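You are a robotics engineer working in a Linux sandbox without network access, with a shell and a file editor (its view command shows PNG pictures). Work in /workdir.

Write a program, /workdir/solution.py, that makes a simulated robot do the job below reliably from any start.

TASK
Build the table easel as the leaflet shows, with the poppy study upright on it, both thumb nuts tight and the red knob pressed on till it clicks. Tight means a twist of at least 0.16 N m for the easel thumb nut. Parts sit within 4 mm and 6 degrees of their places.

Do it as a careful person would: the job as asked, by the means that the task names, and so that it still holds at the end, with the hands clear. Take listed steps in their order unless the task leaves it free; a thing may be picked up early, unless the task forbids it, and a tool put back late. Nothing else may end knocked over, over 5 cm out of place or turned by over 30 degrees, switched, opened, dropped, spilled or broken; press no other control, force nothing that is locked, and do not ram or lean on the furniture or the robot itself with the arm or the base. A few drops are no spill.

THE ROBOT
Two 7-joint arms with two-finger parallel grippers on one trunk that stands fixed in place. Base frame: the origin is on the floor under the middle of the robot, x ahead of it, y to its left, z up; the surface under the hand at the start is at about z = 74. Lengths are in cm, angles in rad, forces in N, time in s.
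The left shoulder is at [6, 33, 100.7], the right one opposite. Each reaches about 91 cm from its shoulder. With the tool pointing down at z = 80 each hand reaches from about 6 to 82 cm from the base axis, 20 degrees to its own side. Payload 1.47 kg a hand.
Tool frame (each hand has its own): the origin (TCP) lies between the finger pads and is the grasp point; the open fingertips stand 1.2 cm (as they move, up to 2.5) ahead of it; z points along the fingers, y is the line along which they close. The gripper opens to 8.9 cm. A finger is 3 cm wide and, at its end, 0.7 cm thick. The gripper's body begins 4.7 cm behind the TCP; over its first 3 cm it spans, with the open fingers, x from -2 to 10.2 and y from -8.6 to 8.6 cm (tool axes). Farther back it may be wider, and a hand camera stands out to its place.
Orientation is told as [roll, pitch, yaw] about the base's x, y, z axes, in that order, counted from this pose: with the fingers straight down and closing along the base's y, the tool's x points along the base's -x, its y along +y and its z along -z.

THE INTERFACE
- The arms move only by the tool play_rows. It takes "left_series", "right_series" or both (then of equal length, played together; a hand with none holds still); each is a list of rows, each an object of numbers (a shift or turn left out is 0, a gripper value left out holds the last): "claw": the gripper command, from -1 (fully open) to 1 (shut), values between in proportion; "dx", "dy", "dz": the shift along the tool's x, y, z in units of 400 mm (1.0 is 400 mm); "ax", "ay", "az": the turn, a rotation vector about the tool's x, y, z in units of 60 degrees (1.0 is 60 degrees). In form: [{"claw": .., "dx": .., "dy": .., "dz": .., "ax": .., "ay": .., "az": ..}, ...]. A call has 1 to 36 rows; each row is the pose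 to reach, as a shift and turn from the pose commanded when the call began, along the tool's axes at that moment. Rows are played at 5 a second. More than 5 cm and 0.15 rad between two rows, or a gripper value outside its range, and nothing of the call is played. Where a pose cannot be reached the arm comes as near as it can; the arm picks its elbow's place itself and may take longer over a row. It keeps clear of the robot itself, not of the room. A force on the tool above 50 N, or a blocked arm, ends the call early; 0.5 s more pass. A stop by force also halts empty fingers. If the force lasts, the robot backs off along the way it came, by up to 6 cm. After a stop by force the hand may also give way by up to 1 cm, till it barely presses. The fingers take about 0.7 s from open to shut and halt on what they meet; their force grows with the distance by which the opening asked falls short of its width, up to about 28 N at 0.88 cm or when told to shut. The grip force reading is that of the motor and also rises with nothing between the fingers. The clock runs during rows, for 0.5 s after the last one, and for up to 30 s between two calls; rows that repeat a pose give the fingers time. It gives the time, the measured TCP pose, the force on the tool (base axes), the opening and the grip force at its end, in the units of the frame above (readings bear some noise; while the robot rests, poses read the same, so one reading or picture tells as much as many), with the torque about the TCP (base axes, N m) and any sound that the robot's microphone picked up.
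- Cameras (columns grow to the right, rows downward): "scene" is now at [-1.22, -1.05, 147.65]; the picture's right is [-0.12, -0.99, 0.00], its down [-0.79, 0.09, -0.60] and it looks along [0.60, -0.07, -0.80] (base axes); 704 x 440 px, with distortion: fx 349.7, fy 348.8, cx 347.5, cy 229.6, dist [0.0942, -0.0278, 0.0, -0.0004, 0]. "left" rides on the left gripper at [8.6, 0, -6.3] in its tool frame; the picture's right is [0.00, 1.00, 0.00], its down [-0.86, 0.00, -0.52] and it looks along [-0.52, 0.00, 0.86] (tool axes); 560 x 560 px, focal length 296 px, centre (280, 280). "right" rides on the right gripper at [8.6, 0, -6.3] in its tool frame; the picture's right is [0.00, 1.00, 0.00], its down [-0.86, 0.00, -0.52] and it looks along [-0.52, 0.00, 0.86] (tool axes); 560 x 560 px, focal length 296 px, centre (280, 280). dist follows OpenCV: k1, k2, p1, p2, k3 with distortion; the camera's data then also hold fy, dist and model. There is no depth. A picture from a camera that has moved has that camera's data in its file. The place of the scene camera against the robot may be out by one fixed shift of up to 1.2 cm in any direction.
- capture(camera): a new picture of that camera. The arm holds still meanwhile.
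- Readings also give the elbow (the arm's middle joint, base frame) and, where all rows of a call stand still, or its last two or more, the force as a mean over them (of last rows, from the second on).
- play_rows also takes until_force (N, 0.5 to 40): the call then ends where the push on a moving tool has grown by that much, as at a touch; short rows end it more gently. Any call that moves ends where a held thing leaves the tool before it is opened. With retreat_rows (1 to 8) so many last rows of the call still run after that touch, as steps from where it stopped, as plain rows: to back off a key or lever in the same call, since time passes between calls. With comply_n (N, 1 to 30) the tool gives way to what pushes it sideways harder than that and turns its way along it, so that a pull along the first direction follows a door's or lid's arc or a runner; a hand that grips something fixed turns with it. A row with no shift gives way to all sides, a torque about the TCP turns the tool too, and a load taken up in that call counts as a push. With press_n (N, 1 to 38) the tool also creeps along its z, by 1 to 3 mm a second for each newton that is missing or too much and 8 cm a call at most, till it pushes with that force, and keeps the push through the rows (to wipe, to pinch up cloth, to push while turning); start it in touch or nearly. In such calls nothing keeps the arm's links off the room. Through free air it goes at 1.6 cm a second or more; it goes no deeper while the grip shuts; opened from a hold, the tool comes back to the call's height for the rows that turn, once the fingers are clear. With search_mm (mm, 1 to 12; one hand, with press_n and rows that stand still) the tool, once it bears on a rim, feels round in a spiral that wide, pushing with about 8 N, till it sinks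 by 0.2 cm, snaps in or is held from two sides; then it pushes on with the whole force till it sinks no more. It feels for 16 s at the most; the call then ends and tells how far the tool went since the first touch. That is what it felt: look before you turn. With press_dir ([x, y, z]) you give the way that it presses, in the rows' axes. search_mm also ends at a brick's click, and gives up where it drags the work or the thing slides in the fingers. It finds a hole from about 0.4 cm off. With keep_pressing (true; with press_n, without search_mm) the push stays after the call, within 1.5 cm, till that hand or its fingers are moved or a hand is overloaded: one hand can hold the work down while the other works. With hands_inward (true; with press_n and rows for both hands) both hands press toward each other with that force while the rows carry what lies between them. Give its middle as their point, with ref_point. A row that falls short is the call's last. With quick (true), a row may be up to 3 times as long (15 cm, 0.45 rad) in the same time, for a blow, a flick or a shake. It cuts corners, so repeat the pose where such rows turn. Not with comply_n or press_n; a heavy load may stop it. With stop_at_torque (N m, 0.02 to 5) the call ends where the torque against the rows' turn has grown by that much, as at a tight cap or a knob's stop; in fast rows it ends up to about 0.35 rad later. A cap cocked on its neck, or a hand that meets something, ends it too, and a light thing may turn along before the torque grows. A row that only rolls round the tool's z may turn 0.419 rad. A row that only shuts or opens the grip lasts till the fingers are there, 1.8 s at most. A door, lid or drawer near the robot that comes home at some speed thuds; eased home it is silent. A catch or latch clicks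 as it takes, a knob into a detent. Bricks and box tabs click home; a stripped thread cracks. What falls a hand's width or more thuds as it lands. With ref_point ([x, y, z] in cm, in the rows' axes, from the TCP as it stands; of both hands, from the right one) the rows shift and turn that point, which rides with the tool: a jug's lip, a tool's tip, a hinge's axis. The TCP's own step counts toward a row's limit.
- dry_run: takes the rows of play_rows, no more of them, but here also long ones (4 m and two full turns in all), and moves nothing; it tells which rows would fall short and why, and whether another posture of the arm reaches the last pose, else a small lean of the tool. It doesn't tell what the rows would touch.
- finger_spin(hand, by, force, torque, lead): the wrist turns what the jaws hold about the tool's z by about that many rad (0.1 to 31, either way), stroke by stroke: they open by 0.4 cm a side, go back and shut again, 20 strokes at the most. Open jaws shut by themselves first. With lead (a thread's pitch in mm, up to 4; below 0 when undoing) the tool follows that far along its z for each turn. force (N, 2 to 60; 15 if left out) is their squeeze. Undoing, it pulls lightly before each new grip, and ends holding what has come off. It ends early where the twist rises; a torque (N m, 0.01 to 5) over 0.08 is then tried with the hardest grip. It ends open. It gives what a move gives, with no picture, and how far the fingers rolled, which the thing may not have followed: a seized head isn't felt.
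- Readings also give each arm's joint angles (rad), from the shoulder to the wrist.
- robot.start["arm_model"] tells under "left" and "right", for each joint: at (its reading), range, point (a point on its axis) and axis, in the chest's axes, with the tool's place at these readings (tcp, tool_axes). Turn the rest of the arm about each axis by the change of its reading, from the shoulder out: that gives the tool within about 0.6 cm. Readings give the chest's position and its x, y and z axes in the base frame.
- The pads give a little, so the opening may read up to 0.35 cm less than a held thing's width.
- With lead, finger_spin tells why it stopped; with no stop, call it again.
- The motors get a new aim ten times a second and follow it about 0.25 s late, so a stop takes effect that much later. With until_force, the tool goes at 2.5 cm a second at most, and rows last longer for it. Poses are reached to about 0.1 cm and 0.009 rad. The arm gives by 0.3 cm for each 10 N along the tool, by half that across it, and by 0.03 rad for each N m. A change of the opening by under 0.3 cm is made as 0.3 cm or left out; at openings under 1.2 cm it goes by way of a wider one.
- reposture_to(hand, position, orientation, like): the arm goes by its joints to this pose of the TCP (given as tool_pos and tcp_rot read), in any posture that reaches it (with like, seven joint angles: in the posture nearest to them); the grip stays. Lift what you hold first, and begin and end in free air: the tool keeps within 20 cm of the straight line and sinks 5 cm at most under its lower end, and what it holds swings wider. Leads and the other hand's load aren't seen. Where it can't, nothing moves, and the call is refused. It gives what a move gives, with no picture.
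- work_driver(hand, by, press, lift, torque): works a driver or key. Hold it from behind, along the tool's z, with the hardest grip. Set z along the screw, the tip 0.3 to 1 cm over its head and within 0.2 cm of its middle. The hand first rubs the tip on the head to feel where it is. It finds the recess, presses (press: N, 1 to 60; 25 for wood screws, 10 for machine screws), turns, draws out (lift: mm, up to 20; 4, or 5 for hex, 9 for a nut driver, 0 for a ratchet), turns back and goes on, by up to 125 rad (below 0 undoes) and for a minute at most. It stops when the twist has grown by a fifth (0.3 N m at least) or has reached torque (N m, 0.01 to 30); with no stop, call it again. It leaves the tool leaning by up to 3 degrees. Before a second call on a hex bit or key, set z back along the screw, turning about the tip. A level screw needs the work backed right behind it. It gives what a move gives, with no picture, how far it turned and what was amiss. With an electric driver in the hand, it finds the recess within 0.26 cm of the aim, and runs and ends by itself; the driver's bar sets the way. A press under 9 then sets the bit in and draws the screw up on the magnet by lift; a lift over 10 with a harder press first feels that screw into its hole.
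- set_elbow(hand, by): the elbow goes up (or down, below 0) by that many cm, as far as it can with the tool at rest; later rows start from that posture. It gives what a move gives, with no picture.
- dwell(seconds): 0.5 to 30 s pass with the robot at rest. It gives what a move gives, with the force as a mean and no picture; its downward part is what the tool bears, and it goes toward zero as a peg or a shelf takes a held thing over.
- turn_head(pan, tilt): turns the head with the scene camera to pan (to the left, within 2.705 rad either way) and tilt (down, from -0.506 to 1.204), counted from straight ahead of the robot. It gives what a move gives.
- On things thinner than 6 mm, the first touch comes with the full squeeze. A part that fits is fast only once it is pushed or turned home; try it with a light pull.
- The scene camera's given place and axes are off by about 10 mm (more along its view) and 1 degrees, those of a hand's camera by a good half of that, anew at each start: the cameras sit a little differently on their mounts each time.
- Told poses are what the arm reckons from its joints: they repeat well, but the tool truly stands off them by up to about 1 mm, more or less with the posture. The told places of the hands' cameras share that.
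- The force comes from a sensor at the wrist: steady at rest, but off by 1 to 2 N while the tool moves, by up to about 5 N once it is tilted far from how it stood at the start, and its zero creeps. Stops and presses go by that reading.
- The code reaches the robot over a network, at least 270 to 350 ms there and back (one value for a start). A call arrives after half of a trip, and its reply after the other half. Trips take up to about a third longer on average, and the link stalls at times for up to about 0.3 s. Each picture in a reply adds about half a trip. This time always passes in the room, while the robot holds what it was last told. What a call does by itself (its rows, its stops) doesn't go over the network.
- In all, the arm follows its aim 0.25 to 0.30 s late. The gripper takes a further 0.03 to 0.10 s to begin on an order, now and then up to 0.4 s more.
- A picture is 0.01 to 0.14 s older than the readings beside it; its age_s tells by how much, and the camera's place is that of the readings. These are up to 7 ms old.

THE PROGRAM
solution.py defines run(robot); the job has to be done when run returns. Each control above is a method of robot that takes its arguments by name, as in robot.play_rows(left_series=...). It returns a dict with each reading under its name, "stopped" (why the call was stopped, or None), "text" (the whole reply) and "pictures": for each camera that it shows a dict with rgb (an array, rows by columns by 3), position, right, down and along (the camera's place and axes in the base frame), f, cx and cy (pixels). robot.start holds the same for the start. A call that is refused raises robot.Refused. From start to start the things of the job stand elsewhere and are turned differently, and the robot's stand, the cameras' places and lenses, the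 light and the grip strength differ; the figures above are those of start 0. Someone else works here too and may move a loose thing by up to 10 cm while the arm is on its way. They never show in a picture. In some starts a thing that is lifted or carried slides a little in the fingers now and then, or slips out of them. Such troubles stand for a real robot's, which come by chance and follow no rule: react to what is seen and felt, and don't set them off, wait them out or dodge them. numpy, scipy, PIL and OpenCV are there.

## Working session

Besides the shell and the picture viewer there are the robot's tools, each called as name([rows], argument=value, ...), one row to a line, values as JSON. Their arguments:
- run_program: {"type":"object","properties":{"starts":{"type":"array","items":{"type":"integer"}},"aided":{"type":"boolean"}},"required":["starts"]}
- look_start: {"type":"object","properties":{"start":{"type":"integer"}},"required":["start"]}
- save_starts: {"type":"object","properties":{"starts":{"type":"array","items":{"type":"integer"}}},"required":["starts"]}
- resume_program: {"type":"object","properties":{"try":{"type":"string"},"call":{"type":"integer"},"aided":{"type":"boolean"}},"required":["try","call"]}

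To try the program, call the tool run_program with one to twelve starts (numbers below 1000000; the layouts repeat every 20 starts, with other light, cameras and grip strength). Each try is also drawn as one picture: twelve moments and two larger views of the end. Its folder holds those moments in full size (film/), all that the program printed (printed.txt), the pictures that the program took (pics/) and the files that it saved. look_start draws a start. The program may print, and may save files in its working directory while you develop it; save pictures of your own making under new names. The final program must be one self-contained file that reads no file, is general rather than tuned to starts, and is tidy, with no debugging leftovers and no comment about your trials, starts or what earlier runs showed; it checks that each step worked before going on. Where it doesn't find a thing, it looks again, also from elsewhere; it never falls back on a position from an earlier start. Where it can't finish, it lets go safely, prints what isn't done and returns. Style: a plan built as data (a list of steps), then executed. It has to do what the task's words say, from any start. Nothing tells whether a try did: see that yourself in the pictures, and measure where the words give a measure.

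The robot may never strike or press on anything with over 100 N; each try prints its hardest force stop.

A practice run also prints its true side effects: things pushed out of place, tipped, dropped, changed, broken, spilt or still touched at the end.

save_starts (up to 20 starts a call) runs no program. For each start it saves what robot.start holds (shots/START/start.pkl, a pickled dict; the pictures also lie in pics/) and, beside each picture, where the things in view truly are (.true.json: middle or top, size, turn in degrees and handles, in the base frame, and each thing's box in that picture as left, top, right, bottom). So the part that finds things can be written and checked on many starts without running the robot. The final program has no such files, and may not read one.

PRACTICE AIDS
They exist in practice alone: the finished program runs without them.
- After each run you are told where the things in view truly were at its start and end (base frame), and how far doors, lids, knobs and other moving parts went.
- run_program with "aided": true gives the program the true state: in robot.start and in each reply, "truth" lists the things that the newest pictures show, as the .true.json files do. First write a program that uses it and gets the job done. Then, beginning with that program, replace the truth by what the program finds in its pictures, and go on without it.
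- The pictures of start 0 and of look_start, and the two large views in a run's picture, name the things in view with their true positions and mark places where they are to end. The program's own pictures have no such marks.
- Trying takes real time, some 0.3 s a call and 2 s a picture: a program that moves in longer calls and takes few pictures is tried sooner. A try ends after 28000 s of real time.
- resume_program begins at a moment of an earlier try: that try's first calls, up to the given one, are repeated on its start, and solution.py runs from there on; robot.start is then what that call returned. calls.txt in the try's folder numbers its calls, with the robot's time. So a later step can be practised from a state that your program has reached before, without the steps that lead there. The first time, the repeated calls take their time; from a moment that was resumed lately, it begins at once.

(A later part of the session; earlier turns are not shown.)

```bash
cd /workdir; sed -n 280,345p src/j_build.py; cat src/f_parts.py; cat x_stress.py
```

```text
                self.site = None
                raise Trouble("the base's way is blocked")
            self.clear(base.shape.hull.grown(0.75).at(flat(*tracks[0].T)))
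            self.drag(flat(*tracks[0].T))
        raise Trouble("the base could not be turned")

    # ---- fetching a part

    def seatings(self, step, wishes, base, things):
        """Stances for putting a part in its place. An arm that reaches round to the other arm's
        side of the easel leaves that little room to watch from."""
        seat = base @ step.seat @ pose(min(step.beyond, 0) * np.array(step.way))
        found = self.stances(wishes, [seat @ T for T in KINDS[step.kind].turns],
                             base[:3, :3] @ step.approach, things)
        for s in found:
            wrist = moved(s.T, -22 * Z) - seat[:3, 3]
            s.cost += 0.15 * max(-wrist[1] * np.sign(s.arm.linkage.shoulder[1]), 0)
        return sorted(found, key=lambda stance: stance.cost)

    def easiest(self, step, base, things):
        """How awkward a step is, and the way of doing it that is least so. What comes from a
        holder has to go in as it is taken."""
        kind, options = KINDS[step.kind], []
        wishes = self.wishes(kind, SPARE)
        if self.scene.slots(kind):
            wishes = {(s.arm, s.grip) for thing in self.scene.loose() if thing.kind is kind
                      for s in self.picks(thing, wishes)} or wishes
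        for way in filter(None, (step, step.otherwise)):
            found = self.seatings(way, wishes, base, things)
            options.append((found[0].cost + (way is not step) if found else HOPELESS, way))
        return min(options, key=lambda option: option[0])

    def fetch(self, step):
        """Gets the step's part into a hand so that it can be put in place; gives that stance."""
        scene, kind = self.scene, KINDS[step.kind]
        fitting = self.wishes(kind, SPARE)

        def seatings(wishes, without):
            return self.seatings(step, wishes, scene.base.T, scene.boxes(without))

        for _ in range(12):
            arm = next((arm for arm in self.arms if arm.load), None)
            if arm and arm.load.kind is not kind:
                self.empty_hand(arm)
                continue
            if arm and arm.grip.cost < SPARE:
                held = self.held(arm)
                as_meant = (gap(held.T, arm.grip.T) < np.array([0.45, 0.1])).all()
                for grip in [held] + [arm.grip] * bool(as_meant):
                    for stance in seatings([(arm, grip)], [arm.load]):
                        return stance
            things = [arm.load] if arm else [t for t in scene.loose() if t.kind is kind]
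            ranks = [(t.misses["hemmed in"], t.level) for t in things]    # a tumbled one goes first
            things = [t for t, rank in zip(things, ranks) if rank == min(ranks)]
            finals = {(s.arm, s.grip): s.cost for s in seatings(fitting, things[:1])[::-1]}
            if not finals:
                blocked = seatings(fitting, scene.movable() + things)
                if not blocked:
                    self.site = None
                    raise Trouble("no hand reaches the place")
                if arm:
                    self.empty_hand(arm)
                self.clear(blocked[0].sweep().grown(1.2))
            elif arm:
                LOG("regrip", kind.name)
                self.regrip(arm, finals)
# ---------------------------------------------------------------------------- the parts

def base_shape():
    arc = [(11.5, 7.55), (11.37, 7.87), (11.05, 8.0)]
    half = arc + [(-x, y) for x, y in arc[::-1]]
    shape = Shape().prism(half + [(-x, -y) for x, y in half], "z", 0, 2.8, ends=(False, True))
    for x in (-7.5, 7.5):
        shape.window(x, 2, 2.8, 0.84, 0.84).window(x, 5.05, 2.8, 0.54, 1.84)
    shape.ring((-7, -5, 2.8), Z, 2.27, hole=True).ring((7, -5, 2.8), Z, 1.87, hole=True)
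    return shape.window(0, 2, 2.8, 1.04, 0.54).solid((-11.5, -8, 0), (11.5, 8, 2.8))


def upright_shape():
    shape = Shape().block((-0.8, -0.8, 0), (0.8, 0.8, 17.3)).rod(0.27, 17.3, 19.7, ends=(False, True))
    for side in (-Y, Y):
        shape.ring(0.8 * side + 5.6 * Z, side, 0.44, hole=True)
    for side in (-X, X, -Y, Y):
        shape.mark("hole" if side[1] else "no hole", side,
                   *(0.8 * side + z * Z for z in (5.6, 4.4, 6.8)))
    return shape


def mast_shape():
    shape = Shape().block((-1, -0.5, 0), (1, 0.5, 23.6)).rod(0.3, 23.6, 24.4, ends=(False, True))
    for side in (-Y, Y):
        shape.mark("beech", side, 0.2 * side + 24.05 * Z)
    return shape


def study_shape():
    shape = Shape().block((-6.2, -0.25, 0), (6.2, 0.25, 13.8))
    petals = np.array([(-2, -0.25, 10), (-1, -0.25, 9), (2.5, -0.25, 7)])
    return shape.mark("poppy", -Y, *petals).mark("no poppy", Y, *petals * (-1, -1, 1))


def brace_shape():
    outline = [(-1.55, 0), (2, 0), (2, 2.4), (-1, 4.8), (-2, 4.8), (-2, 2.05), (-1.55, 2.05)]
    shape = Shape().prism(outline, "x", -0.5, 0.5)
    shape.solid((-0.5, -1.55, 0), (0.5, 2, 2.4)).solid((-0.5, -2, 2.05), (0.5, -1, 4.8))
    slope = Boxes.of(((-0.5, 0, -1.8), (0.5, 3.84, 0))).at(shift(0, -1, 4.8) @ turn(X, -0.6747))
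    shape.hull += slope
    shape.core += slope.grown(-0.04)
    return shape


def ledge_shape():
    outline = [(-2.55, 0), (2.55, 0), (2.55, 1.4), (-0.75, 1.4), (-0.75, 2.2), (-1.25, 2.2),
               (-1.25, 1.4), (-2.05, 1.4), (-2.05, 2.2), (-2.55, 2.2)]
    shape = Shape().prism(outline, "x", -10, 10)
    shape.slab((-10, -2.55, 0), (10, 2.55, 1.4),
               (-7.5, 0.95, 0.88, 0.88), (0, 0.95, 1.09, 0.59), (7.5, 0.95, 0.88, 0.88))
    return shape.solid((-10, -2.55, 1.3), (10, -2.05, 2.2)).solid((-10, -1.25, 1.3), (10, -0.75, 2.2))


def rail_shape():
    shape = Shape().prism([(-1.2, 0), (1.2, 0), (1.2, 1.2), (-1.2, 1.2)], "x", -9.2, 9.2)
    for x, (z, face) in itertools.product((-7.5, 7.5), ((0, -Z), (1.2, Z))):
        shape.ring((x, 0, z), face, 0.38, hole=True)
    return shape.slab((-9.2, -1.2, 0), (9.2, 1.2, 1.2), (0, 0, 1.09, 0.59))


def clamp_shape():
    outline = [(-1.85, 0), (-1.3, 0), (-1.3, 0.6), (1.15, 0.6), (1.15, 0), (1.85, 0), (1.85, 1.8),
               (-1.85, 1.8)]
    shape = Shape().prism(outline, "x", -2.6, 2.6)
    shape.slab((-2.6, -1.85, 0.6), (2.6, 1.85, 1.8), (0, 0.5, 1.06, 0.56))
    shape.solid((-2.6, -1.85, 0), (2.6, -1.3, 0.7)).solid((-2.6, 1.15, 0), (2.6, 1.85, 0.7))
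    return shape.mark("dark", Z, (0, 0.6, 1.8)).mark("beech", Z, (0, -0.6, 1.8))


def washer_shape():
    return Shape().rod(1.0, 0, 0.3).ring(0 * Z, -Z, 0.34, hole=True).ring(0.3 * Z, Z, 0.34, hole=True)


def nut_shape():
    shape = Shape().rod(1.17, 0.37, 1.3).rod(0.55, 0, 0.37, ends=(True, False))
    return shape.ring(0 * Z, -Z, 0.3, hole=True).ring(1.3 * Z, Z, 0.3, hole=True)


def cup_shape(radius, height, inner):
    return Shape().rod(radius, 0, height).ring((0, 0, height), Z, inner, hole=True)


def knob_shape():
    profile = (0.89, 0), (0.89, 0.96), (1.03, 1.35), (1.09, 1.77), (0.49, 2.29)
    shape = Shape().ring(0 * Z, -Z, 0.89).ring(0 * Z, -Z, 0.32, hole=True)
    shape.ring(1.77 * Z, Z, 1.09, faces=((0.75, 0.66), (-0.14, 1)))
    shape.ring(2.29 * Z, Z, 0.49, faces=((1, 0), (0.75, 0.66)))
    for bottom, top in zip(profile, profile[1:]):
        shape.cone(bottom, top)
    return shape


def pin_shape():
    shape = Shape().rod(0.4, -2.52, 2.52, axis=Y)
    for side in (-X, X, -Z, Z):
        shape.mark("brass", side, -1.5 * Y, 0 * Y, 1.5 * Y)
    return shape.ring(2.6 * Y, Y, 0.32, hole=True).ring(-2.6 * Y, -Y, 0.32, hole=True)


def tray_shape():
    shape = Shape().block((-7.4, -3, 0), (7.4, 3, 0.6))
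    for x in (-5.7, -1.9):
        shape.solid((x - 0.7, -0.55, 0.6), (x + 0.7, 2.3, 1.6))
    for x in (1.9, 5.7):
        shape.block((x - 0.5, -2, 0.6), (x + 0.5, 2, 1.5))
    return shape


def leaflet_shape():
    slope = shift(0, 0, 0.5) @ turn(X, -0.495)
    shape = Shape().line((-21, 0, 0.5), (21, 0, 0.5), -Y, -Y)
    for x in (-21, 21):
        shape.line((x, 0, 0.5), moved(slope, (x, 0, 20)), Z - Y, Z - Y)
    shape.hull = Boxes.of(((-21.2, 0, 0), (21.2, 2, 31))).at(slope) + Boxes.of(((-21.2, 0, 0), (21.2, 15, 1)))
    shape.core = shape.hull.grown(-0.4)
    return shape


SPARE = 6    # grips that cost this much serve only to carry a part, not to build it in


@dataclass(eq=False)
class Grip:
    """The tool's pose in a part's frame, the part's width there, how unwelcome the grip is, how
    far each finger opens, and how much farther the fingertips feel for what the part lies on."""
    T: np.ndarray
    width: float
    cost: float
    play: float = 0.7
    dip: float = 0.0


def grips(points, pointing, cameras, width, leans, cost=0.0, play=0.7, dip=0.0, corner=False):
    """Grips whose fingertips reach as deep as a point, with the camera on one of the given sides.

    leans maps each lean about the line of closing to its cost; below 0 the hand leans toward the
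    camera. With corner, a leaning fingertip has its leading corner near the point.
    """
    found = []
    for point, camera, (lean, extra) in itertools.product(points, cameras, leans.items()):
        square = pose(point, np.column_stack([camera, np.cross(pointing, camera), pointing]))
        tip = shift(corner * 0.7 * np.sign(lean), 0, -TIP_CORNER * abs(np.sin(lean)))
        T = square @ tip @ turn(Y, lean) @ shift(0, 0, -finger_reach(width))
        found.append(Grip(T, width, cost + extra, play, dip))
    return found


def slanted(point, side, width, top=Z):
    """Grips from between a side and the top, to turn a part that lies with one of them up so that
    the other is."""
    return (grips([point], -side, (top,), width, {-0.6: SPARE + 2.5})
            + grips([point], -side, (-top,), width, {0.98: SPARE + 2.5}))


@dataclass(eq=False)
class Kind:
    """A sort of thing: its look, its grips, the ways in which it can lie (the usual one first),
    and either the turns that change nothing about it or the axis about which it is round."""
    name: str
    shape: Shape
    colour: str
    grips: list = ()
    lies: tuple = (SAME,)
    turns: tuple = (SAME,)
    axis: np.ndarray = None

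    def __post_init__(self):
        self.rests = []
        for T in self.lies:
            corners = self.shape.body.at(T).corners().reshape(-1, 3)
            middle = (corners.min(0) + corners.max(0)) / 2
            self.rests.append(shift(-middle[0], -middle[1], -corners[:, 2].min()) @ T)
        corners = self.shape.body.corners().reshape(-1, 3)
        self.middle, self.half = (corners.min(0) + corners.max(0)) / 2, np.ptp(corners, axis=0) / 2
        self.swing = np.minimum(0.5 / np.sqrt((self.half ** 2).sum() - self.half ** 2), 0.25)
        if self.axis is not None:
            self.turns = [T @ turn(self.axis, k * PI / 8) for T in self.turns for k in range(16)]

    def makeshifts(self, T):
        """Grips from above on the thing in any pose, to take it out of a tight place. They close
        along its axes; those of a round thing are spun till the first lies level."""
        up, spin, found = T[2, :3], SAME, []
        if self.axis is not None:
            level = np.cross(self.axis, up)
            spin = turn(self.axis, np.arctan2(np.cross(X, level) @ self.axis, X @ level))
        axes, floor = spin[:3, :3].T, self.shape.body.at(T @ spin).corners()[..., 2].min()
        for closing, half in zip(axes, self.half):
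            if half > 3.5 or abs(closing @ up) > 0.72:
                continue
            down = unit(closing * (closing @ up) - up)
            side = np.cross(closing, down)
            k = (abs(axes @ side) * self.half).argmax()
            curved = self.axis is not None and abs((closing + axes[k]) @ self.axis) < 0.5
            span = 0.8 if curved else min(self.half[k] + 0.4, 5.5)
            for share in np.linspace(-1, 1, 5 if span > 2 else 3):
                point = self.middle + share * span * axes[k]
                height = moved(T, point)[2] - max(floor, TABLE)
                for short, dip in ((0, 0.2), (max(0.6 * height, 0.3), 0.5)):
                    found += grips([point + (min(height - 0.15, 1.2) - short) * down], down,
                                   (side, -side), 2 * half, {0: 0, 0.45: 1, -0.45: 1, 0.8: 2, -0.8: 2},
                                   SPARE + 2.2 + abs(share) + dip, 0.35 + 0.15 * (self.half.max() > 3),
                                   dip * (height < 0.5), corner=True)
        return found

    def like(self, A, B, cm, rad):
        """Whether two poses of this kind of thing are much the same."""
        agreement = np.einsum("ij,kij->k", A[:3, :3], B[:3, :3] @ np.array(self.turns)[:, :3, :3])
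        return (np.linalg.norm(moved(A, self.middle) - moved(B, self.middle)) < cm
                and agreement.max() > 1 + 2 * np.cos(rad))

    def suited(self, wishes, rest):
        """Those of the wishes (arm, grip) that come from above when it lies in that way."""
        return {(arm, grip): cost for (arm, grip), cost in wishes.items()
                if (rest @ np.array(self.turns) @ grip.T)[:, 2, 2].min() < -0.4}

    def stands_round(self, T):
        """Whether it is round about the vertical in a pose."""
        return self.axis is not None and abs(T[2, :3] @ self.axis) > 0.9

    def lies_as_usual(self, T):
        return max(T[2, :3] @ spin[:3, :3] @ self.rests[0][2, :3] for spin in self.turns) > 0.9

    def settling(self, T):
        """The rotation vector that tips it from a pose into the nearest way of lying."""
        turns = np.array(self.turns)[:, :3, :3]
        ups = np.vstack([turns @ rest[2, :3] for rest in self.rests])
        up = ups[(ups @ T[2, :3]).argmax()]
        return unit(np.cross(T[:3, :3] @ up, Z)) * np.arccos(min(up @ T[2, :3], 1))


HALF_TURN = (SAME, turn(Z, PI))
ON_BACK, ON_SIDE, OVER = turn(X, -PI / 2), turn(Y, PI / 2), turn(Y, PI)
FAR = {0.55: SPARE, 0.8: SPARE + 0.5, 1.0: SPARE + 1}    # leans that fetch a thing from far off
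LEANS = {0: 0, 0.3: 0.5, -0.3: 0.5}
CUPS = {0.35: 0, 0.6: 0.3, -0.35: 0.5, 0: 0.5, -0.6: 0.8, 0.85: 0.8, -0.85: 1.2}
POSTS = {-0.26: 0, -0.1: 0.6, -0.45: 1.0}

KINDS = {kind.name: kind for kind in (
    Kind("base", base_shape(), "beech", (
        grips([(-7, -7.3, 1.5)], -Z, (X, -X), 1.4, {0: 0, 0.25: 1}, play=1.1)
        + grips([(-10.05, -5, 1.5)], -Z, (Y, -Y), 2.9, {0: 0, 0.25: 1}, play=1.1)
        + grips([(7, -7.06, 1.5)], -Z, (X, -X), 1.88, {0: 0.7, 0.25: 1.7}, play=0.75)
        + grips([(9.81, -5, 1.5)], -Z, (Y, -Y), 3.38, {0: 0.7, 0.25: 1.7}, play=0.75))),
    Kind("leaflet", leaflet_shape(), "white"),
    Kind("tray", tray_shape(), "walnut"),
    Kind("stand", Shape().block((-6.9, -3, 0), (6.9, 3, 3.3)), "walnut"),
    Kind("study", study_shape(), "white",
         grips([(-3.5, 0, 12.1), (3.5, 0, 12.1)], -Z, (X, -X), 0.5, LEANS), (ON_BACK,)),
    Kind("ledge", ledge_shape(), "beech", (
        grips([(4.25, 0, 0.15)], -Z, (X,), 5.1, {0.2: 0})
        + grips([(-4.25, 0, 0.15)], -Z, (-X,), 5.1, {0.2: 0})
        + grips([(x, 0, 0.2) for x in (-4, 0, 4)], -Z, (X, -X), 5.1, LEANS, SPARE)
        + grips([(x, -1.65, 1.52) for x in (-4, 0, 4)], -Z, (X, -X), 1.8, {0: 3}, SPARE, 0.45)
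        + grips([(x, 0, 0.9) for x in (-5, -2, 2, 5)], Z, (X, -X), 5.1, {0: 0}, SPARE)
        + grips([(x, 0.4, 0.7) for x in (-4, 4)], -Y, (X, -X), 1.4, {0: 0}, SPARE)
        + grips([(x, -0.4, 1.1) for x in (-4, 4)], Y, (X, -X), 2.2, {0: 0}, SPARE)),
        (SAME, OVER @ turn(X, 0.238), ON_BACK, inv(ON_BACK))),
    Kind("rail", rail_shape(), "beech", (
        grips([(-3.75, 0, 0.2), (3.75, 0, 0.2)], -Z, (X,), 2.4, {0: 0, 0.25: 0.5, -0.25: 0.7})
        + grips([(-3.75, 0.8, 0.6), (3.75, 0.8, 0.6)], Y, (X,), 1.2, LEANS, SPARE)),
        (SAME, ON_BACK), HALF_TURN + tuple(shift(0, 0, 1.2) @ OVER @ T for T in HALF_TURN)),
    Kind("upright", upright_shape(), "beech", (
        grips([(0, 0.6, 9), (0, 0.6, 11)], Y, (Z,), 1.6, POSTS)
        + grips([(0.6, 0, 9)], X, (Z,), 1.6, POSTS, 1)
        + grips([(0, 0.6, z) for z in (4, 9, 14)], Y, (Z, -Z), 1.6, {0: 0, 0.5: 0.5}, SPARE)
        + grips([(0.6, 0, z) for z in (4, 9, 14)], X, (Z, -Z), 1.6, {0: 0, 0.5: 0.5}, SPARE)),
        (ON_BACK, ON_SIDE @ ON_BACK), HALF_TURN),
    Kind("mast", mast_shape(), "walnut", (
        grips([(0, 0.35, 11.5), (0, 0.35, 13.5)], Y, (Z,), 2.0, POSTS)
        + grips([(0, 0.35, z) for z in (7, 12, 17)], Y, (Z, -Z), 2.0, {0: 0, 0.4: 0.5}, SPARE)
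        + grips([(0.7, 0, z) for z in (7, 17)], X, (Z, -Z), 1.0, {0: 0}, SPARE)),
        (ON_BACK, ON_SIDE @ ON_BACK), HALF_TURN),
    Kind("clamp", clamp_shape(), "beech", (
        grips([(0, 0, 0.75)], -Z, (Y, -Y), 5.2, LEANS, 0.3)
        + grips([(0, 0, 0.2)], -Z, (X, -X), 3.7, {**LEANS, **FAR})
        + grips([(0, 0, 0.2)], -Z, (Y, -Y), 5.2, FAR)
        + grips([(0, 0, 1.55)], Z, (X, -X), 3.7, LEANS, SPARE)
        + grips([(0, 0, 1.55)], Z, (Y, -Y), 5.2, LEANS, SPARE)),
        (SAME, OVER, ON_BACK, inv(ON_BACK), ON_SIDE, inv(ON_SIDE))),
    Kind("brace", brace_shape(), "walnut", (
        grips([(0, -0.1, 2.3)], -Z, (Y,), 1.0, {-0.46: 0, -0.62: 0.4})
        + grips([(0, -0.1, 2.3)], -Z, (-Y,), 1.0, {0.46: 1.5, 0.7: 0.8})
        + grips([(0, 0, 1.5)], -Z, (Y, -Y), 1.0, {0: SPARE, **FAR})
        + slanted((-0.35, 0, 1.45), X, 4.0) + slanted((0.35, 0, 1.45), -X, 4.0)),
        (SAME, ON_SIDE, inv(ON_SIDE), ON_BACK)),
    Kind("pot", cup_shape(2.18, 5.0, 1.94), "clay", (
        grips([(0, 0, 2.3)], -Z, (X,), 4.4, CUPS) + grips([(0, 0, 2.0)], Z, (X,), 4.4, LEANS, SPARE)),
        (SAME, ON_BACK, OVER), axis=Z),
    Kind("beaker", cup_shape(1.77, 6.2, 1.53), "green", (
        grips([(0, 0, 2.6)], -Z, (X,), 3.6, CUPS) + grips([(0, 0, 2.2)], Z, (X,), 3.6, LEANS, SPARE)),
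        (SAME, ON_BACK, OVER), axis=Z),
    Kind("knob", knob_shape(), "red", (
        grips([(0, 0, 0.7)], -Z, (X,), 2.2, {0: 0}, corner=True)
        + grips([(0, 0, 0.3)], -Z, (X,), 2.2, FAR, corner=True) + slanted((-0.75, 0, 1.3), X, 2.2)),
        (SAME, turn(X, 0.11) @ ON_BACK), axis=Z),
    Kind("nut", nut_shape(), "brass", (
        grips([(0, 0, 0.25)], -Z, (X,), 2.35, {0: 0, **FAR}, corner=True)
        + slanted((-1.0, 0, 1.2), X, 2.35) + slanted((-1.0, 0, 0.25), X, 2.35, -Z)),
        (SAME, ON_BACK, OVER), axis=Z),
    Kind("washer", washer_shape(), "white", (
        grips([(0, 0, -0.2)], -Z, (X,), 2.0, {0: 0}, play=0.4)
        + grips([(0, 0, 0.15)], -Z, (X,), 2.0, {0: 3}, play=0.4, dip=0.35)),
        turns=(SAME, shift(0, 0, 0.3) @ OVER), axis=Z),
    Kind("pin", pin_shape(), "brass", (
        grips([(0, -2.35, -1.25)], -Z, (-Y,), 0.8, {-0.44: 0}, play=0.5)
        + grips([(0, -2.6, -1.1)], -Z, (-Y,), 0.8, {-0.2: 0.6, 0: 1.2}, play=0.5)
        + grips([(0, y, -0.2) for y in (-3.1, -2.5, 0)], -Z, (Y, -Y), 0.8, {0: SPARE}, play=0.4,
                dip=0.3)),
        turns=HALF_TURN, axis=Y))}
HOLDERS = dict(stand=[("study", shift(0, 0, 0.6))],
               tray=[("pin", shift(-5.7, 0, 2)), ("pin", shift(-1.9, 0, 2)),
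                     ("washer", shift(1.9, 0, 1.5)), ("washer", shift(5.7, 0, 1.5))])


# development only: fault injection, to practise the recovery (never part of the final program)
ODDS = dict(pin=0.35, washer=0.4, nut=0.35, study=0.5, clamp=0.4, knob=0.5, pot=0.35, beaker=0.35,
            brace=0.15, upright=0.25, mast=0.3, rail=0.3, ledge=0.25)
_RND = []; _DROPPED = set()
def rnd():
    if not _RND: _RND.append(np.random.default_rng(int(abs(np.sum(_START["pictures"]["left"]["rgb"][::7, ::7].astype(int))))))
    return _RND[0]
def drop(arm, how):
    LOG("INJECT drop", arm.load.kind.name, how, arm.load.T[:3, 3])
    name = arm.load.kind.name; _DROPPED.add(arm.load)
    arm.play([arm.aim], min(arm.grip.width + 1.0, WIDE_OPEN))
    raise Trouble(f"the {name} slipped out of the fingers")
_take = Handler.take
def take(self, thing, stance):
    arm = stance.arm; arm.doomed = False
    if thing in _DROPPED or rnd().random() > ODDS[thing.kind.name]: return _take(self, thing, stance)
    if rnd().random() < 0.33:
        ok = _take(self, thing, stance); arm.doomed = ok; return ok
    way = thing.exit
    if not self.grasp(thing, stance): return False
    arm.move(pose(unit(way)) @ arm.aim, pose(way * rnd().uniform(0.37, 1)) @ arm.aim)
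    drop(arm, "lift")
Handler.take = take
_swing = Arm.swing
def swing(self, q, goal=None):
    if self.load and getattr(self, "doomed", False):
        self.doomed = False
        _swing(self, self.joints + rnd().uniform(0.1, 0.7) * (q - self.joints))
        drop(self, "swing")
    return _swing(self, q, goal)
Arm.swing = swing
def _cap(self, other):
    if _ROBOT[0].t > 3300: raise Impasse("dev time limit")
    v = _capture(self, other); v.call = _ROBOT[0].n; return v
Arm.capture = _cap
_save = save_state
def save_state(b, name):
    with contextlib.suppress(ValueError): _save(b, name)
_do = Builder.do
def do(self, step):
    sc = self.scene
    mine = [t for t in sc.movable() if t.kind.name == step.kind]
    if mine and rnd().random() < 0.1:
        t = mine[0]
        for _ in range(50):
            a, r = rnd().uniform(0, 2 * PI), rnd().uniform(2, 10); m = pose(moved(t.T, t.kind.middle))
            T = shift(r * np.cos(a), r * np.sin(a), 0) @ m @ turn(Z, rnd().uniform(-0.4, 0.4)) @ inv(m) @ t.T
            if not t.shape.hull.at(T).touch(sc.boxes([t]), 1.5) and T[0, 3] < 75:
                LOG("INJECT shift", step.kind, t.T[:3, 3], T[:3, 3]); t.set(T); break
    try: _do(self, step)
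    except Impasse as e:
        LOG("STRESS FAIL", step.name, e); print("failed:", step.name, e)
        if step.kind in ("base", "upright", "ledge", "mast", "rail") or "dev time" in str(e): raise
        self.stand_down()
        for t in [t for t in sc.every(step.kind) if not t.carrier and (not t.guess or not t.level)][:1]: sc.things.remove(t)
        self.built[step.name] = sc.base
Builder.do = do
```

```bash
cd /workdir; cat sl.sh; ls runs | tail -15; grep -n "" runs/023_start100/dbg.txt | awk -F: '$0 ~ /TROUBLE|INJECT|found again|review|STRESS|grasp|missed|seating|rehearsed|drag/' | cut -c1-200 | sed -n 1,200p | tail -90
```

```text
#!/bin/bash
# event list of runs
for r in "$@"; do echo "== $r"; grep -E "INJECT|STRESS|TROUBLE|GAVE UP|CRASH|found again|missed|hand over|making room|review:|clearing" runs/$r/dbg.txt | cut -c1-130 | awk '{k=$0; sub(/^ *[0-9]+ +[0-9.]+ /,"",k); if (k!=p) print; p=k}'; done
022_start73
022_start74
022_start75
023_start100
023_start101
023_start102
023_start103
023_start104
023_start105
023_start106
023_start107
023_start108
023_start109
023_start110
023_start111
995: 409  753.5 TROUBLE the ledge is no longer in the fingers
997: 410  754.2 TROUBLE the ledge slipped out of the fingers
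1013: 422  772.4 found again: ledge [ 49.23  -50.134  74.053] [ 0.001 -0.     1.   ] True
1026: 422  772.4 grasp ledge right 0 0.040 [ 46.862 -53.094  76.725]
1037: 430  786.8 seating right 0.570 [0 0 16]
1073: 452  825.6 grasp mast left 3 0.240 [63.256 17.883 76.937]
1085: 461  841.0 seating left 0.450 [0 0 10.700]
1090: 465  848.5 INJECT drop mast swing [53.755 28.686 93.288]
1092: 466  849.8 TROUBLE the mast slipped out of the fingers
1119: 478  868.0 found again: mast [54.751 28.427 74.47 ] [-0. -1.  0.] True
1126: 478  868.0 grasp mast left 3 0.180 [68.232 24.115 76.931]
1137: 486  885.9 seating left 0.420 [0 0 10.700]
1191: 512  927.7 grasp rail right 3 0.090 [36.825 10.087 76.719]
1200: 519  940.1 missed
1216: 532  967.8 grasp rail left 3 0.110 [37.233 -7.227 76.735]
1227: 540  980.7 seating left 0.300 [0 0 9.300]
1276: 569 1026.4 grasp washer right 0 0.940 [ 41.966 -24.131  77.834]
1285: 576 1039.8 INJECT drop washer lift [ 41.844 -24.252  81.977]
1287: 577 1041.1 TROUBLE the washer slipped out of the fingers
1301: 591 1065.5 found again: washer [ 41.881 -24.336  75.539] [-0.001  0.001  1.   ] True
1314: 591 1065.5 TROUBLE no hand reaches the place
1316: 593 1065.5 rehearsed [51.5 -1.   0. ] 5.700 [0.7 0.7 0.7 0.7 0.6 0.3 0.  1.2 0.8]
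1317: 593 1065.5 rehearsed [56.5  -4.   -0.15] 5.900 [0.8 0.7 0.8 0.7 0.5 0.3 0.  1.2 0.8]
1318: 593 1065.5 rehearsed [56.5  -1.    0.15] 5.600 [0.7 0.7 0.7 0.7 0.5 0.3 0.  1.2 0.8]
1319: 593 1065.5 rehearsed [49.   -1.   -0.15] 5.700 [0.7 0.7 0.7 0.7 0.5 0.3 0.  1.3 0.8]
1323: 595 1077.2 grasp base right 6 0.060 [48.035 -6.459 78.046]
1333: 603 1090.9 drag 16 of 16
1372: 642 1184.3 TROUBLE the base cannot be found
1406: 677 1265.1 TROUBLE the base cannot be found
1440: 712 1345.3 TROUBLE the base cannot be found
1474: 747 1425.4 TROUBLE the base cannot be found
1475: 747 1425.4 STRESS FAIL right washer the base cannot be found
1480: 749 1432.0 grasp washer left 0 0.560 [ 41.147 -27.907  77.892]
1491: 758 1447.0 INJECT drop washer lift [ 41.033 -27.711  81.664]
1493: 759 1448.2 TROUBLE the washer slipped out of the fingers
1534: 778 1482.3 found again: washer [ 41.453 -26.154  74.611] [-0.016  0.121  0.993] False
1537: 778 1482.3 review: base is doubtful
1552: 778 1482.3 grasp washer right 53 11.520 [ 41.525 -25.779  77.821]
1562: 786 1500.5 missed
1597: 796 1521.6 grasp washer right 59 11.800 [ 41.436 -25.782  77.832]
1666: 820 1584.9 found again: washer [ 41.778 -25.611  74.553] [-0.041 -0.118  0.992] False
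1678: 820 1584.9 grasp washer right 59 11.670 [ 41.471 -25.348  77.757]
1684: 822 1592.2 TROUBLE no hand can get at the washer
1686: 824 1592.2 grasp washer left 0 0.680 [ 42.175 -24.163  77.869]
1699: 834 1610.8 seating left 0.550 [0 0 4]
1725: 849 1631.9 grasp nut left 0 0.060 [52.805 27.043 76.771]
1737: 858 1646.7 seating left 0.390 [0 0 4]
1767: 876 1876.8 grasp nut right 0 0.190 [ 47.92  -35.661  76.808]
1777: 884 1891.5 INJECT drop nut lift [ 47.952 -35.719  78.898]
1779: 885 1892.8 TROUBLE the nut slipped out of the fingers
1820: 900 1919.1 found again: nut [ 48.061 -35.773  74.002] [0. 0. 1.] True
1830: 900 1919.1 grasp nut right 0 0.100 [ 48.061 -35.773  76.791]
1842: 909 1932.4 seating right 0.810 [0 0 4]
1878: 931 2111.6 grasp study right 0 0.050 [ 59.104 -33.099  89.21 ]
1888: 939 2124.1 TROUBLE the study slipped out of the fingers
1897: 951 2141.1 found again: study [ 60.405 -36.34   74.472] [-0.001  0.008  1.   ] True
1905: 951 2141.1 grasp study right 0 0.410 [ 61.926 -39.473  89.083]
1972: 974 2198.1 found again: study [ 60.377 -36.39   74.581] [-0.001 -0.01   1.   ] True
1981: 974 2198.1 grasp study right 0 0.110 [ 59.106 -33.143  89.191]
1992: 982 2213.5 seating right 0.510 [0 -2 4]
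2029:1001 2242.8 grasp clamp left 13 0.660 [82.212 20.367 76.954]
2051:1016 2273.8 grasp clamp right 6 0.060 [52.8   18.    76.664]
2062:1025 2290.8 INJECT drop clamp lift [52.856 17.926 80.564]
2064:1026 2292.1 TROUBLE the clamp slipped out of the fingers
2108:1042 2317.6 found again: clamp [52.439 21.892 73.995] [0. 0. 1.] True
2112:1042 2317.6 grasp clamp left 12 0.130 [52.439 21.891 76.659]
2124:1050 2330.7 seating left 0.110 [0 0 6.200]
2174:1076 2372.7 grasp knob left 0 0.120 [44.379 10.497 77.257]
2186:1085 2386.9 seating left 0.130 [0 0 3.600]
2188:1086 2389.6 INJECT drop knob swing [53.404 12.073 94.444]
2190:1087 2391.7 TROUBLE the knob slipped out of the fingers
2207:1099 2410.2 found again: knob [76.881 11.402 74.903] [-0.    -0.994  0.11 ] True
2215:1099 2410.2 grasp knob left 5 8.780 [74.01  12.804 77.054]
2230:1109 2428.3 TROUBLE the knob slipped out of the fingers
2276:1121 2445.4 found again: knob [54.947 34.062 76.058] [-0.05  -0.63  -0.775] False
2293:1133 2475.4 grasp knob left 31 8.550 [55.357 33.488 76.715]
2305:1141 2489.7 TROUBLE the knob can be neither set down nor handed over
2309:1144 2492.6 TROUBLE the knob can be neither set down nor handed over
2329:1161 2533.9 TROUBLE the knob can be neither set down nor handed over
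2349:1178 2573.2 TROUBLE the knob can be neither set down nor handed over
2350:1178 2573.2 STRESS FAIL red knob the knob can be neither set down nor handed over
2355:1180 2579.6 TROUBLE the knob can be neither set down nor handed over
2358:1183 2581.6 TROUBLE the knob can be neither set down nor handed over
2377:1200 2621.1 TROUBLE the knob can be neither set down nor handed over
2383:1207 2636.3 TROUBLE the knob slipped out of the fingers
2438:1219 2652.7 found again: knob [67.357 11.643 74.713] [ 0.694 -0.705  0.149] False
2447:1219 2652.7 grasp pot right 1 0.550 [ 61.815 -50.195  79.035]
2458:1227 2669.4 seating right 1.090 [0 -1 5]
2490:1247 2704.0 grasp beaker right 1 0.360 [ 51.811 -15.343  79.418]
2501:1255 2715.7 seating right 0.340 [0 -1 5]
```

```bash
cd /workdir; cat src/h_motion.py; cat rp.py; cat r1.py
```

```text
# ---------------------------------------------------------------------------- planning moves

@dataclass(eq=False)
class Stance:
    """How an arm meets a part: the tool's pose there, and its pose and posture on the approach."""
    arm: Arm
    grip: Grip
    T: np.ndarray
    hover: np.ndarray
    q: np.ndarray
    cost: float
    tag: int = 0

    def sweep(self):
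        """The room that the arm takes from the approach to the part."""
        linkage, way = self.arm.linkage, self.hover[:3, 3] - self.T[:3, 3]
        q = np.vstack([self.q, linkage.follow(self.q[None], self.T[None])[0]])
        hand = hand_boxes(self.grip.width + 2 * self.grip.play)
        return linkage.links(q) + hand.at(along(self.T, way, np.linspace(0, 1, 4)))


def seconds(q, other):
    """About how long an arm takes between two postures."""
    return abs(q - other).max(-1) / 0.75


class Mover:
    """Plans and makes the arms' moves through free air."""

    def __init__(self, robot, scene):
        self.scene = scene
        self.arms = [Arm(robot, "left"), Arm(robot, "right")]
        self.trunk = Boxes.of(((-12, -50, 60), (15, 50, 76)), ((-10, -9, 60), (6, 9, 160)), *(
            arm.linkage.shoulder + [(-8, -8, -27), (8, 8, 8)] for arm in self.arms))
        self.random = np.random.default_rng(1)

    def other(self, arm):
        return self.arms[arm is self.arms[0]]

    def obstacles(self, arm):
        return self.scene.room() + self.scene.boxes([arm.load])

    def postures(self, arm, tools, obstacles, way=None):
        """The easiest clear posture for each tool pose, and its cost: infinite if there is none.
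        With a way, the posture is that for the pose shifted by it, and must lead back."""
        best, costs = np.zeros((len(tools), 7)), np.full(len(tools), np.inf)
        if not len(tools):
            return best, costs
        linkage = arm.linkage
        index, q = linkage.solve(tools)
        cost = np.zeros(len(index))
        for share in (0, 0.5, 1) if len(index) and way is not None else [0] * bool(len(index)):
            if share:
                q, reached = linkage.follow(q, along(tools[index], way, [share])[:, 0], 5)
                cost[~reached] = np.inf
            room = linkage.gaps(q, obstacles)
            cost += np.where(room > 1, 0.05 * (3 - room), np.inf)
            cost += linkage.strain(q)[0] / (1 if way is None else 3)
        cost += 0.08 * seconds(q, arm.joints)
        for k in np.argsort(-cost):
            best[index[k]], costs[index[k]] = q[k], cost[k]
        return best, costs

    def stances(self, wishes, parts, way, things):
        """Stances for the wishes (arm, grip) on a part at any of its poses, coming from way and
        clear of the things' boxes. Each is tagged with the index of its pose."""
        room = self.scene.room() + self.trunk
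        shares = np.linspace(0, 1, int(np.linalg.norm(way) / 2.5) + 2)
        clear = {}
        for grip in {grip: None for _, grip in wishes}:
            hand = hand_boxes(grip.width + 2 * grip.play) + hand_boxes(grip.width)[:4]
            tools = np.reshape(parts, (-1, 4, 4)) @ grip.T
            tags = np.flatnonzero((tools[:, 2, 2] < 0.05) & (hand.gaps(tools, room, 0.2) > 0.05))
            gaps = hand.gaps(along(tools[tags], way, shares), things, 1.3).reshape(-1, len(shares))
            clear[grip] = [(tag, tools[tag], grip.cost + 1.5 * max(0.7 - gap.min(), 0))
                           for tag, gap in zip(tags, gaps) if gap.min() > 0.08 and gap[-1] > 0.6]
        found = []
        for arm in self.arms:
            options = [(grip, *entry) for who, grip in wishes if who is arm for entry in clear[grip]]
            q, costs = self.postures(arm, np.array([o[2] for o in options]),
                                     self.scene.room() + things, way)
            found += [Stance(arm, grip, T, pose(way) @ T, q[k], cost + costs[k], tag)
                      for k, (grip, tag, T, cost) in enumerate(options) if costs[k] < np.inf]
        return sorted(found, key=lambda stance: stance.cost)

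    def gaps(self, arm, q, obstacles):
        """Tool poses for the postures, and the least gap between arm and obstacles in each."""
        tools = arm.linkage.forward(q)[0]
        return tools, np.minimum(arm.hand().gaps(tools, obstacles + self.trunk, 3.5),
                                 arm.linkage.gaps(q, obstacles, 3.5))

    def passable(self, arm, a, b, obstacles):
        """Whether the joints can go straight from one posture to another. The gap to the
        obstacles may be small near the ends and must be wide between them."""
        tools, gaps = self.gaps(arm, np.linspace(a, b, int(abs(b - a).max() / 0.05) + 3), obstacles)
        gone = np.r_[0, np.cumsum(np.linalg.norm(np.diff(tools[:, :3, 3], axis=0), axis=1))]
        needed = np.minimum(gaps[0] + 0.15 * gone, gaps[-1] + 0.15 * (gone[-1] - gone))
        return (gaps > np.minimum(needed - np.clip(needed / 2, 0.05, 0.4), 3.2)).all()

    def raised(self, arm, q):
        """The posture, and the same with the hand higher up or drawn in."""
        T = arm.linkage.forward(q[None])[0][0]
        inward = unit((arm.linkage.shoulder - T[:3, 3]) * (1, 1, 0))
        ways = [7 * Z, 15 * Z + 4 * inward, 24 * Z + 12 * inward, 4 * Z - 12 * T[:3, 2],
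                8 * Z + 12 * inward, -5 * T[:3, 2], 10 * Z + 8 * X]
        goals = np.array([pose(way) @ T for way in ways])
        others, reached = arm.linkage.follow(np.tile(q, (len(goals), 1)), goals, 10)
        return np.vstack([q, others[reached]])

    def exposure(self, arm, q):
        """For each posture, how near the load is to being carried off the table top: 0 to 1."""
        kind = arm.load.kind
        x, _, z, _ = (arm.linkage.forward(q)[0] @ arm.load.local @ np.r_[kind.middle, 1]).T
        margin = x - self.scene.near_edge - 0.4 * kind.half.max() - 0.25 * (z - TABLE)
        return 1 / (1 + np.exp(margin / 2.5))

    def route(self, arm, q, obstacles):
        """The quickest clear list of postures that leads to q, or None. Loads stay over the
        table where they can."""
        linkage, random, n = arm.linkage, self.random, 90
        starts, ends = self.raised(arm, arm.joints), self.raised(arm, q)
        share = np.clip(random.uniform(-0.2, 1.2, (n, 1)) + random.normal(0, 0.3, (n, 7)), 0, 1)
        mixed = (1 - share) * random.choice(starts, n) + share * random.choice(ends, n)
        mixed[:, 1] -= random.uniform(0, 0.7, n)
        mixed[:, 0] += random.normal(0, 0.2, n)
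        nodes = np.vstack([starts[1:], ends[1:], np.clip(mixed, linkage.low, linkage.high)])
        nodes = np.vstack([arm.joints, q, nodes[self.gaps(arm, nodes, obstacles)[1] > 2.5]])
        costs = 1.2 + seconds(nodes[:, None], nodes) + 0.05 * abs(nodes[:, None] - nodes).sum(2)
        if arm.load:
            middles = (nodes[:, None] + nodes).reshape(-1, 7) / 2
            risk = self.exposure(arm, middles).reshape(costs.shape)
            costs *= 1 + 2 * risk + risk.diagonal() + risk.diagonal()[:, None]
        passable = functools.cache(lambda a, b: self.passable(arm, nodes[a], nodes[b], obstacles))
        for _ in range(400):
            lengths, onward = dijkstra(costs, indices=1, return_predecessors=True)
            if lengths[0] == np.inf:
                break
            route = [0]
            while route[-1] != 1:
                route.append(onward[route[-1]])
            closed = next((leg for leg in zip(route, route[1:]) if not passable(*leg)), None)
            if closed is None:
                return nodes[route[1:]]
            costs[closed] = costs[closed[::-1]] = np.inf
        return None

    def go(self, arm, goal, q):
        """Swings the arm to a pose and posture; tells whether there was a clear way."""
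        route = self.route(arm, q, self.obstacles(arm) + self.other(arm).boxes())
        for stop in [] if route is None else route:
            arm.swing(stop, goal if np.array_equal(stop, q) else None)
        return route is not None

    def travel(self, arm, goal, q, needed=Boxes(), opening=WIDE_OPEN):
        """Takes the tool to the goal in posture q. The other arm makes way unless it is engaged;
        needed is further room that it must not take up. An empty hand travels wide open, or with
        the given opening where it would not fit otherwise."""
        other = self.other(arm)
        self.withdraw(arm)
        fixed = self.obstacles(arm) + (other.boxes() if other.engaged else Boxes())
        if not arm.load and hand_boxes(WIDE_OPEN).at(goal).touch(fixed, 1.2):
            arm.set_fingers(min(opening, arm.opening))
        else:
            self.spread(arm)
        there = arm.linkage.links(q[None]) + arm.hand().at(goal)
        crowded = (there + needed).touch(other.boxes(), 2.5) and not other.engaged
        if crowded or not self.go(arm, goal, q):
            if not other.engaged:
                self.retire(other, there + needed)
            if there.touch(other.boxes()) or not self.go(arm, goal, q):
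                raise NoWay(f"there is no clear way for the {arm.side} arm")
        self.spread(arm)

    def attempt_travel(self, arm, goal, q):
        """Travels if there is a way, and tells whether there was."""
        try:
            self.travel(arm, goal, q)
            return True
        except NoWay as trouble:
            LOG("no way:", trouble)
            return False

    def spread(self, arm):
        """Opens an empty hand wide, out of its camera's way, where there is room."""
        obstacles = self.obstacles(arm) + self.other(arm).boxes()
        if not arm.load and not hand_boxes(WIDE_OPEN).at(arm.tool).touch(obstacles, 0.8):
            arm.set_fingers(WIDE_OPEN)

    def retire(self, arm, taken=Boxes(), first_try=True):
        """Takes an arm to its own side, out of the taken room; the other goes first if it bars
        the way."""
        self.withdraw(arm)
        spots = (32, 44, 108), (27, 58, 112), (15, 66, 116)
        for margin, (x, y, z) in itertools.product((2.5, 0.1), spots):
            spot = pose((x, np.sign(arm.linkage.shoulder[1]) * y, z), DOWN)
            if gap(spot, arm.tool)[0] < 3 and not arm.boxes().touch(taken, margin):
                return
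            obstacles = self.obstacles(arm) + self.other(arm).boxes() + taken.grown(margin - 1)
            tools = np.array([spot @ turn(Z, k * PI / 6) for k in range(12)])
            q, costs = self.postures(arm, tools, obstacles)
            costs[arm.hand().gaps(tools, obstacles) < 1] = np.inf
            best = np.argmin(costs + 0.3 * seconds(q, arm.joints))
            if costs[best] < np.inf and self.go(arm, tools[best], q[best]):
                return
        if not first_try or self.other(arm).engaged:
            raise NoWay(f"the {arm.side} arm cannot make way")
        self.retire(self.other(arm), first_try=False)
        self.withdraw(arm, 2.5)
        self.retire(arm, taken, False)

    def withdraw(self, arm, wanted=0.5):
        """Backs the hand out in a straight line, if it stands close to anything."""
        obstacles = self.obstacles(arm) + self.other(arm).boxes()
        now = arm.hand().at(arm.tool).clearance(obstacles).min()
        if now >= wanted:
            return
        back, inward = -arm.tool[:3, 2], unit((arm.linkage.shoulder - arm.tool[:3, 3]) * (1, 1, 0))
        lengths, options = np.arange(1.0, 21.0), []
        for rank, way in enumerate(unit([back, Z, back + Z, back + 0.5 * inward, Z + inward, inward])):
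            tools = along(arm.tool, way, lengths)
            q, reached = arm.linkage.follow(np.tile(arm.joints, (len(tools), 1)), tools, 8)
            gaps, links = arm.hand().gaps(tools, obstacles), arm.linkage.gaps(q, obstacles)
            worst = np.minimum.accumulate(np.where(reached, np.minimum(gaps, links), -9))
            merit = np.minimum(gaps, 2.2) + 8 * np.minimum(worst - min(now, 0.25), 0)
            options += zip(merit - 0.03 * lengths - 0.1 * rank, tools)
        arm.move(max(options, key=lambda option: option[0])[1], step=2.5)

    def crossed(self, arm, q, taken):
        """For each posture, whether the taken room lies between it and the arm's own side."""
        outward = -np.sign(arm.linkage.shoulder[1] * arm.linkage.axes[0, 2])
        swung = (q[:, None] - np.outer([0.15, 0.3, 0.5], [outward, 0.3, 0, 0, 0, 0, 0])).reshape(-1, 7)
        return self.gaps(arm, swung, taken)[1].reshape(-1, 3).min(1) < 2.5

    def viewpoint(self, arm, point, taken, flaw, reach=(15, 25), heights=(0.25, 1.15)):
        """A tool pose and posture from which the arm's camera sees a point, with the arm clear of
        the taken room. flaw(tool) rates what the picture would lack."""
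        n, random = 800, self.random
        bearing, height = random.uniform(-PI, PI, n), random.uniform(*heights, n)
        out = np.column_stack([np.cos(bearing) * np.cos(height), np.sin(bearing) * np.cos(height),
                               np.sin(height)])
        sight = unit(random.normal(size=(n, 3)) * 0.12 - out)
        right = unit(np.cross(random.normal(size=(n, 3)) * 0.8 - Z, sight))
        cameras = np.tile(SAME, (n, 1, 1))
        cameras[:, :3] = np.stack([right, np.cross(sight, right), sight,
                                   point + out * random.uniform(*reach, (n, 1))], 2)
        tools = np.vstack([[arm.tool], cameras @ inv(CAMERA)])
        obstacles = self.obstacles(arm) + taken
        hand = arm.hand() + hand_boxes(1.5)[:8]
        clear = (hand.gaps(tools, obstacles + self.trunk, 2.5) > 2.2) & (tools[:, 2, 2] < 0.1)
        here = clear[0] and not arm.linkage.links(arm.joints[None]).touch(obstacles, 1.5)
        tools = tools[1:][clear[1:]][:250]
        q, costs = self.postures(arm, tools, obstacles + taken.grown(1.5))
        costs += 0.3 + 0.05 * seconds(q, arm.joints) + 3 * self.crossed(arm, q, taken)
        costs += 2 * ((q[:, 5] < -1.1) & (tools[:, 2, 2] > -0.2))    # the robot shuns this posture
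        options = [(costs[k] + flaw(tools[k]), tools[k], q[k])
                   for k in np.argsort(costs)[:30] if costs[k] < np.inf]
        options += [(flaw(arm.tool), arm.tool, None)] * bool(here)
        LOG("viewpoints", len(tools), len(options), np.sort([o[0] for o in options])[:3])
        return [option[1:] for option in sorted(options, key=lambda option: option[0])]

    def take_viewpoint(self, arm, *arguments, **options):
        """Goes to the best viewpoint that there is a way to; tells whether there was any."""
        return any(q is None or self.attempt_travel(arm, tool, q)
                   for tool, q in self.viewpoint(arm, *arguments, **options)[:6])


"""replay helpers: rebuilds views from a run's log"""
from dev import *
VERB=[1]
def LOG(*a):
    if VERB[0]: print(*[np.round(x,3).tolist() if isinstance(x,(float,np.ndarray,np.floating)) else x for x in a])
def SHOW(*a): return ''
exec(compile(source(),'all.py','exec')); open('all.py','w').write(source())
class Replay:
    class Refused(Exception): pass
    def __init__(s,d):
        s.d=d if d.startswith('runs') else 'runs/'+d; s.o=log(s.d); s.start=s.o[0][3]; s.L={e[0]:e for e in s.o}
        if 'left' not in s.start.get('pictures',{}): s.start['pictures']={k:dict(position=[0,0,0],right=X,down=Y,along=Z) for k in('left','right')}
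        s.b=Builder(s)
        for a in s.b.arms:
            if gap(a.mount.T,CAMERA)[0]>5: a.mount.T=a.mount.nominal=a.mount.home=CAMERA
    def state(s,name):
        st=pickle.load(open(f'{s.d}/state_{name}.pkl','rb')); b=s.b; sc=b.scene
        for t,(c,g,o,seat) in zip(sc.things,st['things']):
            t.carrier=sc.base if c=='base' else None; t.offset=o; t.seat=seat
            if g is not None: t.guess=Guess(g[1]); t.guess.T=g[0]
        sc.top,sc.bare,sc.near_edge,b.site=st['top'],st['bare'],st['edge'],st['site']
        b.built={k:sc.things[i] for k,i in st['built'].items()}
        for a,T in zip(b.arms,st['mounts']): a.mount.T=T if abs(T[:3,3]).max()>5 else a.mount.nominal@T
        s.at(st['call']); return b
    def at(s,n):
        e=[e for e in s.o if e[0]<=n and isinstance(e[3],dict) and 'left_tool_pos' in e[3]][-1]
        for a in s.b.arms: a.read(e[3]); a.aim=a.tool
    def capture(s,camera): return {'pictures':{camera:picture(s.d,s.L[s.n])}}
    def view(s,n):
        s.at(n); s.n=n; arm=s.b.arms[s.L[n][2]['camera']=='right']; v=arm.capture(s.b.other(arm)); v.call=n; v.side=arm.side; return v
    def captures(s,a=0,b=1e9): return [e[0] for e in s.o if e[1]=='capture' and a<=e[0]<=b]
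from rp import *
VERB[0]=0
def case(run,state,name,a,b,k=0,least=0.67,verb=0):
    R=Replay(run); B=R.state(state); sc=B.scene
    th=[t for t in sc.loose() if t.kind.name==name][k]
    views=[R.view(n) for n in R.captures(a,b)]
    t0=time.time(); VERB[0]=verb; old=th.T; th.guess=None; ok=sc.find(th,views,True,least); VERB[0]=0
    print(run,name,len(views),'views',ok,'was',old[:3,3].round(1),*( (th.T[:3,3].round(2),th.T[2,:3].round(2),th.level) if ok else ()),'cpu',round(time.time()-t0,1))
    return R,B,th
if __name__=='__main__':
    for k in (0,1):
        R,B,th=case('022_start64','left_brace','pin',239,250,k)
        if th.guess:
            t0=time.time(); p=B.picks(th,list(itertools.product(B.arms,th.kind.grips+th.makeshifts))); print(len(th.makeshifts),len(p),[(s.arm.side,round(s.cost,1)) for s in p[:5]],time.time()-t0)
    case('022_start66','left_thumb_nut','study',490,501)
    case('022_start72','water_pot','beaker',570,575,verb=1)
```

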